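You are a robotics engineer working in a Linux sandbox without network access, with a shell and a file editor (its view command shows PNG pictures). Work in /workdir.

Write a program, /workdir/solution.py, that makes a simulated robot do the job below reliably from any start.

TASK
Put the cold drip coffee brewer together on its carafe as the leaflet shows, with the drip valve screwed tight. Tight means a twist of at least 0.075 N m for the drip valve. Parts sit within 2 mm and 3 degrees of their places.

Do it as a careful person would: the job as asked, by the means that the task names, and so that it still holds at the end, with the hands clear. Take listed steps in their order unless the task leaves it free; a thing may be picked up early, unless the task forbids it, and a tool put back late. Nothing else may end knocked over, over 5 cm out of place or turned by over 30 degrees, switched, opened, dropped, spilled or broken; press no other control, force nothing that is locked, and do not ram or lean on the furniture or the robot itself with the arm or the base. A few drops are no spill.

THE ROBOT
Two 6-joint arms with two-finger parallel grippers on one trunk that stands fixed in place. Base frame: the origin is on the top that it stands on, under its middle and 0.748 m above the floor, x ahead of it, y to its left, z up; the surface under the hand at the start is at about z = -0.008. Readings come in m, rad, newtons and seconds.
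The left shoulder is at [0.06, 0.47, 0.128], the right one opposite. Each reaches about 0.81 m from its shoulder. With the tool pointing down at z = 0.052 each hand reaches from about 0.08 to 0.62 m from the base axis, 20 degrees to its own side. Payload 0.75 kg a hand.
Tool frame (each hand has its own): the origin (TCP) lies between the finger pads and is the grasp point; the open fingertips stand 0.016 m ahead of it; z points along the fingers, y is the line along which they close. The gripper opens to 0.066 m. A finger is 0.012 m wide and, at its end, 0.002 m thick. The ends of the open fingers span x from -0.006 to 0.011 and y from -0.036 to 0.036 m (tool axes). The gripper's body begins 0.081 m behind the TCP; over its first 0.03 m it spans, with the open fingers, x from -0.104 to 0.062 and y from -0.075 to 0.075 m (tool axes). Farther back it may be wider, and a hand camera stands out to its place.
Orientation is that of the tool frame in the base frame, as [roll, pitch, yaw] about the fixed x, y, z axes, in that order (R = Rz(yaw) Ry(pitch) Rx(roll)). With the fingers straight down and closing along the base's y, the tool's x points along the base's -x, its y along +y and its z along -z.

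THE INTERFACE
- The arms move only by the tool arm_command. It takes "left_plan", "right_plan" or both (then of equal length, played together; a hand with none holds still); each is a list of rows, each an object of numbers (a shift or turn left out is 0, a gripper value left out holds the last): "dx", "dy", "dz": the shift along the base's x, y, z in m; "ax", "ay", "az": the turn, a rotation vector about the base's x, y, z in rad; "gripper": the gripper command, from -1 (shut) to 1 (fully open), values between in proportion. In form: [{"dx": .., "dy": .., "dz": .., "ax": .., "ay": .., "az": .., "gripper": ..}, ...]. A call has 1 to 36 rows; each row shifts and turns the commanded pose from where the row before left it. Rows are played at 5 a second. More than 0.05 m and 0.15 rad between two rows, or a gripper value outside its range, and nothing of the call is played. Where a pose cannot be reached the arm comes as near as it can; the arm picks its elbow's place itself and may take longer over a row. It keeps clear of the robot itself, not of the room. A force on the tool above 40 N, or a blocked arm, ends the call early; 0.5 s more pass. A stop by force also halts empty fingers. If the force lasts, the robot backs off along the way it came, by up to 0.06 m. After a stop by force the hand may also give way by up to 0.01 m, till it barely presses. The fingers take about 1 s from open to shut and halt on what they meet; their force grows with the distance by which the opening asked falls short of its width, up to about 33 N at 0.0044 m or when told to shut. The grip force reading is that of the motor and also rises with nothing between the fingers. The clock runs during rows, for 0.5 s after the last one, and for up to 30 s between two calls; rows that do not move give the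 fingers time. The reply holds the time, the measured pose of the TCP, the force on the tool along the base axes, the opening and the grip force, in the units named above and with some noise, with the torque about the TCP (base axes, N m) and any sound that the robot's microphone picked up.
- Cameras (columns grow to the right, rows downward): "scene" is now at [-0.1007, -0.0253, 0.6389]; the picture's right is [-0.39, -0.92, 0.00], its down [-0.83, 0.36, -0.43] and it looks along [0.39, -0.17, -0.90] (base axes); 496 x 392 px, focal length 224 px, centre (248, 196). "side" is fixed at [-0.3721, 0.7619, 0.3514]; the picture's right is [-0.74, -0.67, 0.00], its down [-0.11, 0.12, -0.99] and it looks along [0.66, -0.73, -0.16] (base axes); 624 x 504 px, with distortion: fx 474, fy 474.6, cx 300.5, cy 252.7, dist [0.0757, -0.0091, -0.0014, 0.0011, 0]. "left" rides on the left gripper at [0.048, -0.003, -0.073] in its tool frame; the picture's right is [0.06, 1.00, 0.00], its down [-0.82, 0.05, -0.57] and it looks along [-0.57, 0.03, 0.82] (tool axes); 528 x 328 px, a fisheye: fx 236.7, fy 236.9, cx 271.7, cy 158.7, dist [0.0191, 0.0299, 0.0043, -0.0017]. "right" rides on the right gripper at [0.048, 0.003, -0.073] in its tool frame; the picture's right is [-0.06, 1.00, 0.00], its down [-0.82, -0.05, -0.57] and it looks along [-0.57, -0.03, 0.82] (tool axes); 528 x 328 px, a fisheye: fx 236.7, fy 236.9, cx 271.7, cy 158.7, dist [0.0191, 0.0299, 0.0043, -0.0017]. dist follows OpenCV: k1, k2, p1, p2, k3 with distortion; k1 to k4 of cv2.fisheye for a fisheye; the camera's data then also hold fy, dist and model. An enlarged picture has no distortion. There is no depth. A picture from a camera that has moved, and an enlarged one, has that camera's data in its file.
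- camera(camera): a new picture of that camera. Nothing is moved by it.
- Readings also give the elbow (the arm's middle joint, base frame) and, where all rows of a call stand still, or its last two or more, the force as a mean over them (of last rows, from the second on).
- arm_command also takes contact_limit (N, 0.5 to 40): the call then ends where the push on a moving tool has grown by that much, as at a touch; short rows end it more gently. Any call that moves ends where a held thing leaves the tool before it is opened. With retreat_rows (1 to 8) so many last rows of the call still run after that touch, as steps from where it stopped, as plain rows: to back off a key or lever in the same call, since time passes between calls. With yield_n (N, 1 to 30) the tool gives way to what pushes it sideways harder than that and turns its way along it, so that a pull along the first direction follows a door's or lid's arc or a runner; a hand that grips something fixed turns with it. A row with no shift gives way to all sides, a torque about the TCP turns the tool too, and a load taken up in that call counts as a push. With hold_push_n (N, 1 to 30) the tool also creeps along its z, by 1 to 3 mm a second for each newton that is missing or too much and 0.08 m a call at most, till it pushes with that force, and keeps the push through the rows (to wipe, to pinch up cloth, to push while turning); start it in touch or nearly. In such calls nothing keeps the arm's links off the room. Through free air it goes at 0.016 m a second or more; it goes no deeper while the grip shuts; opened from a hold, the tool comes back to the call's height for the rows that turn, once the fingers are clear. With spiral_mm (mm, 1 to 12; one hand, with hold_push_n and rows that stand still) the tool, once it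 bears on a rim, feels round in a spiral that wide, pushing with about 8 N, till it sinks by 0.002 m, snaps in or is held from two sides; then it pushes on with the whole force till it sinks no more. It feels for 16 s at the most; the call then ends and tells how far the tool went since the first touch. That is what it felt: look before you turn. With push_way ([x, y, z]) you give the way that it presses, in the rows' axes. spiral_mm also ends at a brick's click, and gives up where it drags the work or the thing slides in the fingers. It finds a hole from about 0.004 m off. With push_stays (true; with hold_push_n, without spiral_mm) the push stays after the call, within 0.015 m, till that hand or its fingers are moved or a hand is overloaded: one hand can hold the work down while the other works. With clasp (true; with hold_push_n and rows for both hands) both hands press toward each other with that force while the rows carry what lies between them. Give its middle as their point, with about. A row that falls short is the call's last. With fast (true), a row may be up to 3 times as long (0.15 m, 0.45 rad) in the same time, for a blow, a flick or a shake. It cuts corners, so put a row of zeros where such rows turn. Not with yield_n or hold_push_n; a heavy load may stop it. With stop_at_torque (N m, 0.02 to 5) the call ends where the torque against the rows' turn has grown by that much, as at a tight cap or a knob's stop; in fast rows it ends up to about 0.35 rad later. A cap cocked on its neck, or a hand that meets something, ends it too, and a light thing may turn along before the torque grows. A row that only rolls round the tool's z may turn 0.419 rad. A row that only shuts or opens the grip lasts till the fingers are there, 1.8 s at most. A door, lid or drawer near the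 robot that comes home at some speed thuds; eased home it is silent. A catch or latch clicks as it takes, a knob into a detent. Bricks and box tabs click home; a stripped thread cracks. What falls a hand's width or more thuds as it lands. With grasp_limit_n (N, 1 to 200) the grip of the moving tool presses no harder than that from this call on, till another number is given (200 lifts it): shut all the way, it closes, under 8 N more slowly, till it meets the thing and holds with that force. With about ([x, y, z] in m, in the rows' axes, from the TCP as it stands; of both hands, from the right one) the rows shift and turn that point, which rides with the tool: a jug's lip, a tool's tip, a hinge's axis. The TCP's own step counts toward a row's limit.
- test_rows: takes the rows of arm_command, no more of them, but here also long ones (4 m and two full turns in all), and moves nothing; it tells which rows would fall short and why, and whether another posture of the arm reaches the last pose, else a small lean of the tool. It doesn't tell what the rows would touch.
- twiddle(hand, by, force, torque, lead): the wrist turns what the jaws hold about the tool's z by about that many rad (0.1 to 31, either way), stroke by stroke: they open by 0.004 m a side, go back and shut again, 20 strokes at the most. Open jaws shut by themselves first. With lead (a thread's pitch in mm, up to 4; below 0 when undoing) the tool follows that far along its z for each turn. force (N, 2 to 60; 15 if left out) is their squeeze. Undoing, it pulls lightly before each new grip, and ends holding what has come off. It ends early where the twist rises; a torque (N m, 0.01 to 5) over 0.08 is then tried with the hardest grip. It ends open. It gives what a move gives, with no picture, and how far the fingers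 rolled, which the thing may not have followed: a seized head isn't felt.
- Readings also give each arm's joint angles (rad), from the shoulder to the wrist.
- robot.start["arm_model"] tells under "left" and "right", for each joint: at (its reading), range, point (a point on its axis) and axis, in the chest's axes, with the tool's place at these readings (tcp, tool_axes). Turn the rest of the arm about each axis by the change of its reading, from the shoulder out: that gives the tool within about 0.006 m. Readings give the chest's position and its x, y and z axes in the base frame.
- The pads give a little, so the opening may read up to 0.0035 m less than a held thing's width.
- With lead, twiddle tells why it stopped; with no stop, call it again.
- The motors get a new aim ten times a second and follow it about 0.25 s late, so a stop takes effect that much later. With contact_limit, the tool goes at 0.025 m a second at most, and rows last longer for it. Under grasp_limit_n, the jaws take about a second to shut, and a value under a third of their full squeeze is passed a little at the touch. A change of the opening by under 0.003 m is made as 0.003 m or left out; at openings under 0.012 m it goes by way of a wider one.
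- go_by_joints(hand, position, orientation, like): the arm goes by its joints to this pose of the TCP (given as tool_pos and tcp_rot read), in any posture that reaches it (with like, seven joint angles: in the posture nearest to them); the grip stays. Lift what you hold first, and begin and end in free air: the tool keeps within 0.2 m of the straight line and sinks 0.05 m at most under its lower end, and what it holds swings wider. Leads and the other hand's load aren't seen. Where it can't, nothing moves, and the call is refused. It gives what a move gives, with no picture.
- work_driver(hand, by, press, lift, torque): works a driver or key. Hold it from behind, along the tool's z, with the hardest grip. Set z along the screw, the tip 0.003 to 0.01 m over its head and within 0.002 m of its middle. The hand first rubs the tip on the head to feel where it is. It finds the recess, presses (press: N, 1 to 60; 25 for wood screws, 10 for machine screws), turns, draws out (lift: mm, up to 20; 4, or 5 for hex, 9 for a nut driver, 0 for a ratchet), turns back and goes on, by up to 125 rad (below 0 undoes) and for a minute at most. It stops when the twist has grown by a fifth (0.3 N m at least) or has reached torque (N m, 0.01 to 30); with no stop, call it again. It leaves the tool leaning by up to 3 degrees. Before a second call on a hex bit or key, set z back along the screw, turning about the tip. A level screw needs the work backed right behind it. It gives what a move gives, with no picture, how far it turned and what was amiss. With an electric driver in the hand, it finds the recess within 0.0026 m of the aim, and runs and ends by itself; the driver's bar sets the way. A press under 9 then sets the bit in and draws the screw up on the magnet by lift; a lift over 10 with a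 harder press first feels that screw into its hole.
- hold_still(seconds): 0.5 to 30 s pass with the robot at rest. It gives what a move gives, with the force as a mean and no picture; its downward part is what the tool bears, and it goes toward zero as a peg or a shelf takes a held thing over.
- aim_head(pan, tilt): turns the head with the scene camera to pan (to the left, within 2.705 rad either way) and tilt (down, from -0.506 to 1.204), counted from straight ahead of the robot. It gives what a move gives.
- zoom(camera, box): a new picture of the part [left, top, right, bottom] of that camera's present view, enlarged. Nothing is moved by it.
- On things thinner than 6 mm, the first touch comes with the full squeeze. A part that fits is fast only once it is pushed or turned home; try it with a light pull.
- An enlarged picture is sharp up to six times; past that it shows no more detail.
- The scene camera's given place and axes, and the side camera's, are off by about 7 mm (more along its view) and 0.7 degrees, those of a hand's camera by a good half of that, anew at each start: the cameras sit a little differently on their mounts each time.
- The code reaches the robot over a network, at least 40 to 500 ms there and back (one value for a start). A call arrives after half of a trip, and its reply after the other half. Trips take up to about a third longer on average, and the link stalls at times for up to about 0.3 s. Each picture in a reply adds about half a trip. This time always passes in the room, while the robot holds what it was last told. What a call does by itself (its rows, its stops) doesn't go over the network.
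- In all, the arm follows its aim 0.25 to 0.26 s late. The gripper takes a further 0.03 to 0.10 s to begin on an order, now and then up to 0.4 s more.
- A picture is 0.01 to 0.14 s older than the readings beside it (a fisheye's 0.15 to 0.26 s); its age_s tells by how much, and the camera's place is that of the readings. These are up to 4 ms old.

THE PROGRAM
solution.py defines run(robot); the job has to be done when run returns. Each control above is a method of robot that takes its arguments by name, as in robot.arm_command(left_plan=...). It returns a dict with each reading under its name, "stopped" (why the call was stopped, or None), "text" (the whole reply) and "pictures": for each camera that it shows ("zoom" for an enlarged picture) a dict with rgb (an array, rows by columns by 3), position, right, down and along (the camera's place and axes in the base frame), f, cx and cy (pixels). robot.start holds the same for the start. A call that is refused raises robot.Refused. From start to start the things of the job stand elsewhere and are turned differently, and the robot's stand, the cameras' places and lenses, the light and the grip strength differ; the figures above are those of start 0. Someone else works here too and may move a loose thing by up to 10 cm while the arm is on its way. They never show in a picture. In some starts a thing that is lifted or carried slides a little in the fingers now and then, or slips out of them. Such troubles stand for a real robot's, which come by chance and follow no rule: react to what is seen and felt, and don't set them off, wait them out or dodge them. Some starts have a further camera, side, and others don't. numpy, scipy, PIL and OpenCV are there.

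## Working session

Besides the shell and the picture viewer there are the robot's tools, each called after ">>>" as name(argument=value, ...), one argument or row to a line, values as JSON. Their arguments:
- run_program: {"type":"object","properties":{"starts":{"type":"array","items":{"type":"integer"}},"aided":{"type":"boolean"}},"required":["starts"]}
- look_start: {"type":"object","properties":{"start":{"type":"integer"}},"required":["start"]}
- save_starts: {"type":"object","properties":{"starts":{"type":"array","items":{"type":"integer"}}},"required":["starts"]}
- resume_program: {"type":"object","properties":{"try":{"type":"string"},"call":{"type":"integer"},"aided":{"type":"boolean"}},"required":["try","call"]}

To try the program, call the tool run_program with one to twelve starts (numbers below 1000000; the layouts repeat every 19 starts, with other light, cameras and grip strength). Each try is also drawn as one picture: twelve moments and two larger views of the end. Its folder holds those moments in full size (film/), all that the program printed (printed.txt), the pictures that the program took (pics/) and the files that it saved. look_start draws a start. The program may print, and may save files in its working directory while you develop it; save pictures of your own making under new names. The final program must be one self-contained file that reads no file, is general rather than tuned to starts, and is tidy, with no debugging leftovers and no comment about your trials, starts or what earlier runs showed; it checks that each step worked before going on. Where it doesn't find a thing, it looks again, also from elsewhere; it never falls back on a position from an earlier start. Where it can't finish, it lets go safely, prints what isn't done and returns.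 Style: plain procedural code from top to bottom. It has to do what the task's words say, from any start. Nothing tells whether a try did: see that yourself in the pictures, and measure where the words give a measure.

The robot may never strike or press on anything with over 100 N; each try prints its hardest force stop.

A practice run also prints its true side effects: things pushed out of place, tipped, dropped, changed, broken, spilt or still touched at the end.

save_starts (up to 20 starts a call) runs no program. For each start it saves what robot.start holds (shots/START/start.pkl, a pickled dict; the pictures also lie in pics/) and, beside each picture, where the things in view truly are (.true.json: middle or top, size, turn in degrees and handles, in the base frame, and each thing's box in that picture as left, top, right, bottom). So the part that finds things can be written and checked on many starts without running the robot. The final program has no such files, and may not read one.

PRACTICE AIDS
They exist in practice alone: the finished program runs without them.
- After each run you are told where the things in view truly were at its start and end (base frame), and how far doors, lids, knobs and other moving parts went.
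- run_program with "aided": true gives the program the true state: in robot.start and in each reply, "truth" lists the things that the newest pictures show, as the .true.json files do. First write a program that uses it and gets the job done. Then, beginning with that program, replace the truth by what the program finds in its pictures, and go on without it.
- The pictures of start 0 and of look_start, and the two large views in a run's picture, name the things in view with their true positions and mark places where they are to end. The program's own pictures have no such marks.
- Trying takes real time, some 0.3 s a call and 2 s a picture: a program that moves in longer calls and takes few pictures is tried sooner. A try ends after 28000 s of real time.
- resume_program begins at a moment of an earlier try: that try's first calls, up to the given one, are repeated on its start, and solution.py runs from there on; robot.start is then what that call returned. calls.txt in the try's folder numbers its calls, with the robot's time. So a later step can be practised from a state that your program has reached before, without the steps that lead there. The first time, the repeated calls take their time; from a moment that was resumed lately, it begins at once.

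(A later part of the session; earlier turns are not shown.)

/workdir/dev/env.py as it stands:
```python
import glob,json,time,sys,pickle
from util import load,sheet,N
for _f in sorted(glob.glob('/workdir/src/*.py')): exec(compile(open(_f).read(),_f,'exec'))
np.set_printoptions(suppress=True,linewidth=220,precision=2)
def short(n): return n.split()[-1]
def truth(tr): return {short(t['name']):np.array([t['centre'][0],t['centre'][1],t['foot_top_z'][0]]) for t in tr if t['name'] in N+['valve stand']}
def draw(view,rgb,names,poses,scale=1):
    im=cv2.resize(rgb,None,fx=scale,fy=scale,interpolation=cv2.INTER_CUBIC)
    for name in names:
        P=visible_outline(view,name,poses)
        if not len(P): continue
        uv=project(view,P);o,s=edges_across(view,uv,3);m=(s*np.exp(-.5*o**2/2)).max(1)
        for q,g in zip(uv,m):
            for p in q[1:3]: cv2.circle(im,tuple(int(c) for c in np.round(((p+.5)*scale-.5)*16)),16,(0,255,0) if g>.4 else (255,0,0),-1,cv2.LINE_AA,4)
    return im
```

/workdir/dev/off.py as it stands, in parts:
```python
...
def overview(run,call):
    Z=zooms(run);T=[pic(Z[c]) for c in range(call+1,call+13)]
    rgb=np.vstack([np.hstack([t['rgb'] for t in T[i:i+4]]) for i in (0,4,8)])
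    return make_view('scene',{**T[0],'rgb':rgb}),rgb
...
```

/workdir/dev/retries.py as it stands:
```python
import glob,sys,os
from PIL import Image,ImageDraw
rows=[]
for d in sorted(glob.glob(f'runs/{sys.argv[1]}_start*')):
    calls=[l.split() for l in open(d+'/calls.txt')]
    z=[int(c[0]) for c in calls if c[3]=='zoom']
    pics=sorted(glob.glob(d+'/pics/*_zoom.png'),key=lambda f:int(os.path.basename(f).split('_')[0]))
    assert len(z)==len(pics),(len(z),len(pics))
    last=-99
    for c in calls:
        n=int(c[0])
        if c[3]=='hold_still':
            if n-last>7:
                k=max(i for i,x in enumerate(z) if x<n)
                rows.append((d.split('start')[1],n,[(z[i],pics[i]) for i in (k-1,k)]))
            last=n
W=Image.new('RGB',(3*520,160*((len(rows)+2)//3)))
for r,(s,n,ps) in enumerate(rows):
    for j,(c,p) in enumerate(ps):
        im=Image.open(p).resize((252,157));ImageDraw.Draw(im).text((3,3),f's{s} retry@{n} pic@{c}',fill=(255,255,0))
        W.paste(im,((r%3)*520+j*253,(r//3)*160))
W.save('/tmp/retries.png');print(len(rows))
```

View /tmp/retries.png

View /workdir/runs/052_start81/film.png

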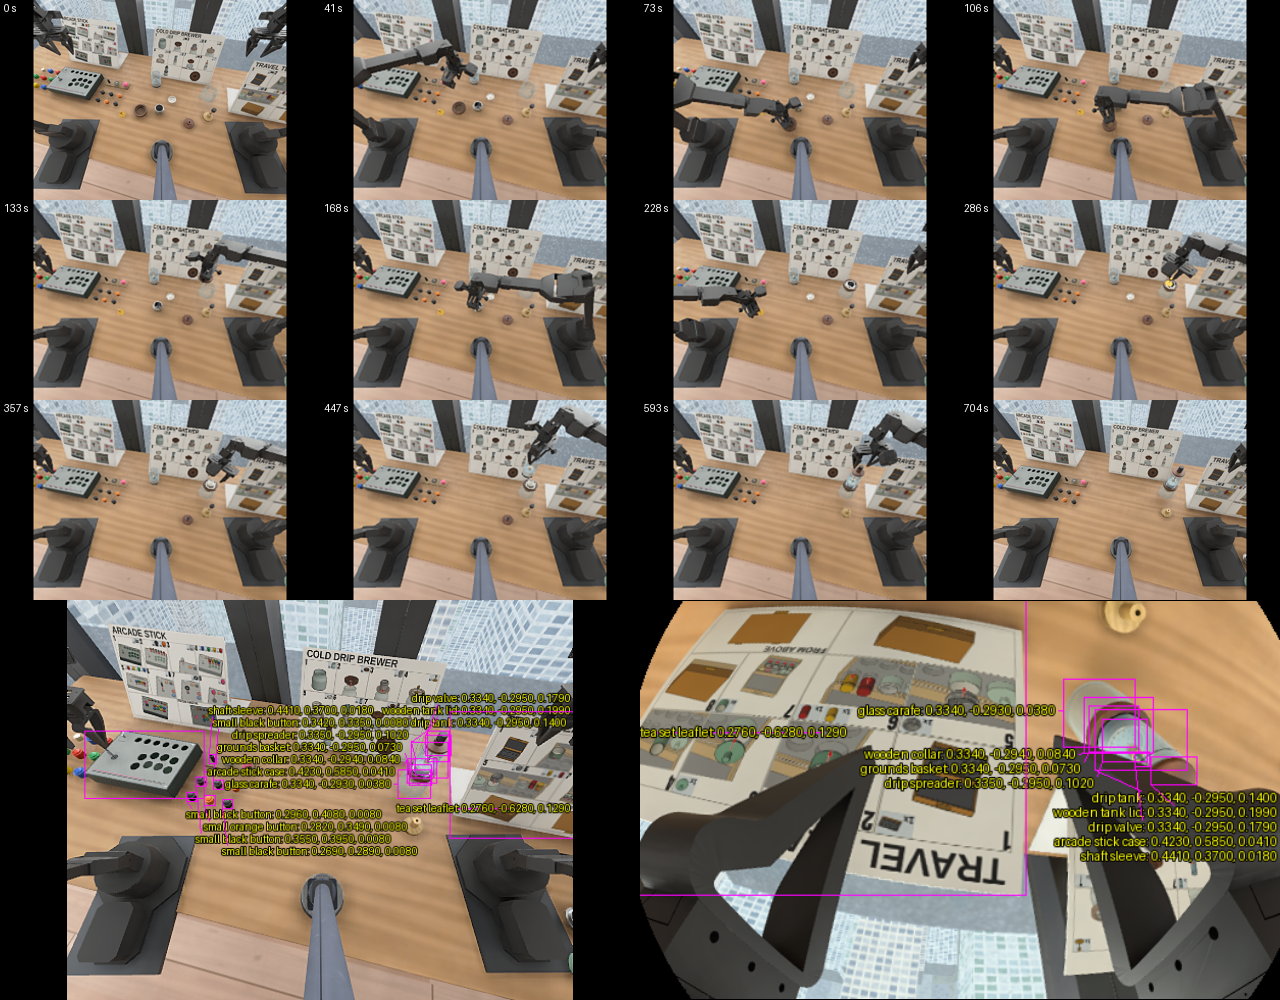

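```bash
cd /workdir && python dev/retries.py 052; python - <<'E'
import glob,os
from PIL import Image,ImageDraw
D=sorted(glob.glob('/workdir/runs/052_*'))
W=Image.new('RGB',(5*300,2*188))
for i,d in enumerate(D):
    p=sorted(glob.glob(d+'/pics/*_zoom.png'),key=lambda f:int(os.path.basename(f).split('_')[0]))[-1]
    im=Image.open(p).convert('RGB').resize((298,186));ImageDraw.Draw(im).text((3,3),d[-2:],fill=(255,255,0));W.paste(im,(i%5*300,i//5*188))
    c=[l.split() for l in open(d+'/calls.txt')];z=max(j for j,x in enumerate(c) if x[3]=='zoom')
    print(d[-2:],'calls in last stroke and after',len(c)-z-1,'retries',[x[0] for x in c if x[3]=='hold_still'][::2])
W.save('/tmp/o.png')
E
cmp solution.py final_v6.py && echo same
```

```text
6
81 calls in last stroke and after 19 retries []
82 calls in last stroke and after 19 retries ['157']
83 calls in last stroke and after 23 retries ['28']
84 calls in last stroke and after 21 retries []
85 calls in last stroke and after 22 retries []
86 calls in last stroke and after 20 retries []
87 calls in last stroke and after 20 retries ['129']
88 calls in last stroke and after 19 retries ['70', '136']
89 calls in last stroke and after 17 retries ['28']
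90 calls in last stroke and after 14 retries []
same
```

View /tmp/retries.png

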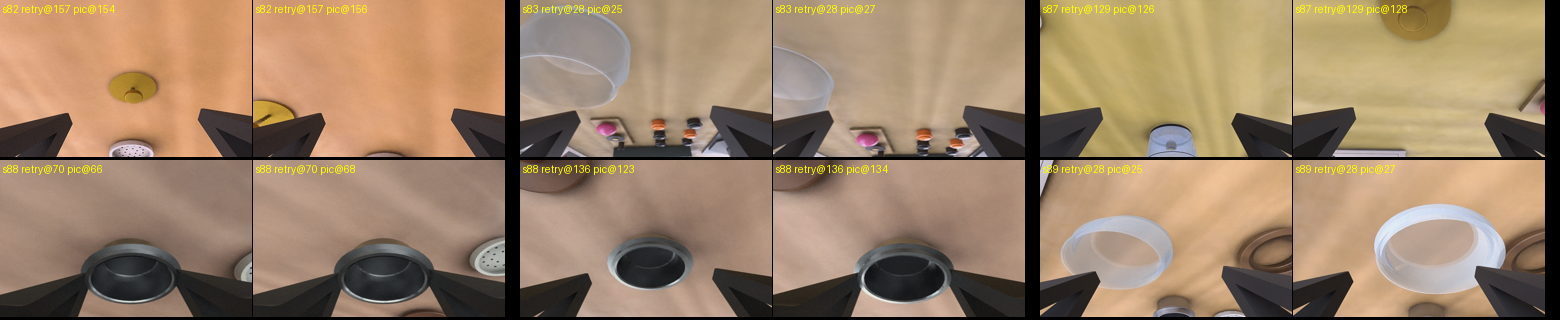

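View /tmp/o.png

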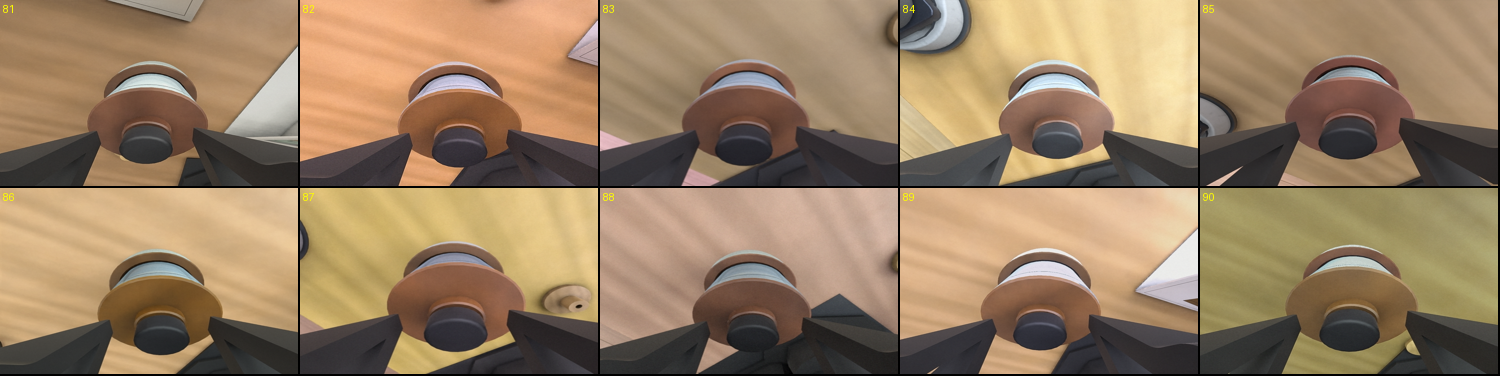

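```bash
cd /workdir/dev && sed -n '66,78p;134,146p' ../runs/052_start88/calls.txt | awk '{printf "%s:%s ",$1,$4}'; python - <<'E'
from off import *
run='052_start88'
c=[int(l.split()[0]) for l in open('/workdir/runs/%s/calls.txt'%run) if 'aim_head' in l];print(c)
Image.fromarray(np.hstack([cv2.resize(overview(run,k)[1][350:900,700:1580],(480,300)) for k in c])).save('/tmp/o.png')
E
```

```text
66:zoom 67:arm_command 68:zoom 69:arm_command 70:hold_still 71:go_by_joints 72:hold_still 73:arm_command 74:arm_command 75:arm_command 76:go_by_joints 77:arm_command 78:aim_head 134:zoom 135:arm_command 136:hold_still 137:go_by_joints 138:hold_still 139:arm_command 140:arm_command 141:arm_command 142:go_by_joints 143:arm_command 144:aim_head 145:zoom 146:zoom [5, 78, 144]
```

View /tmp/o.png

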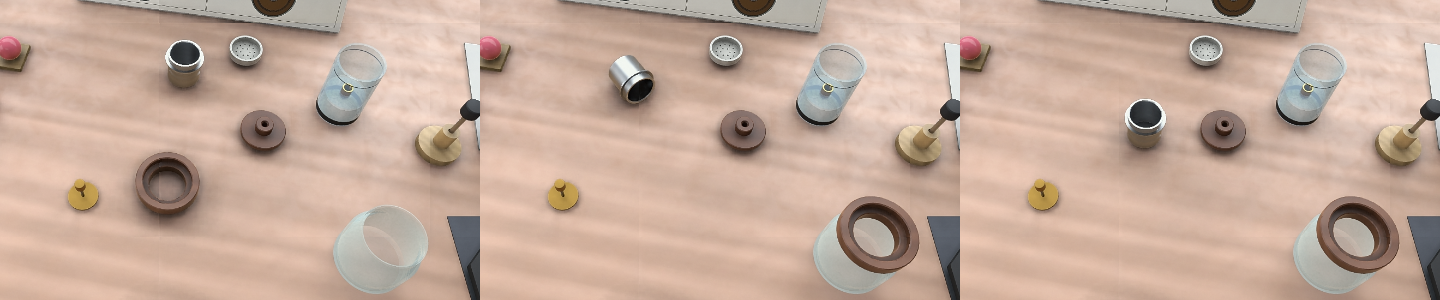

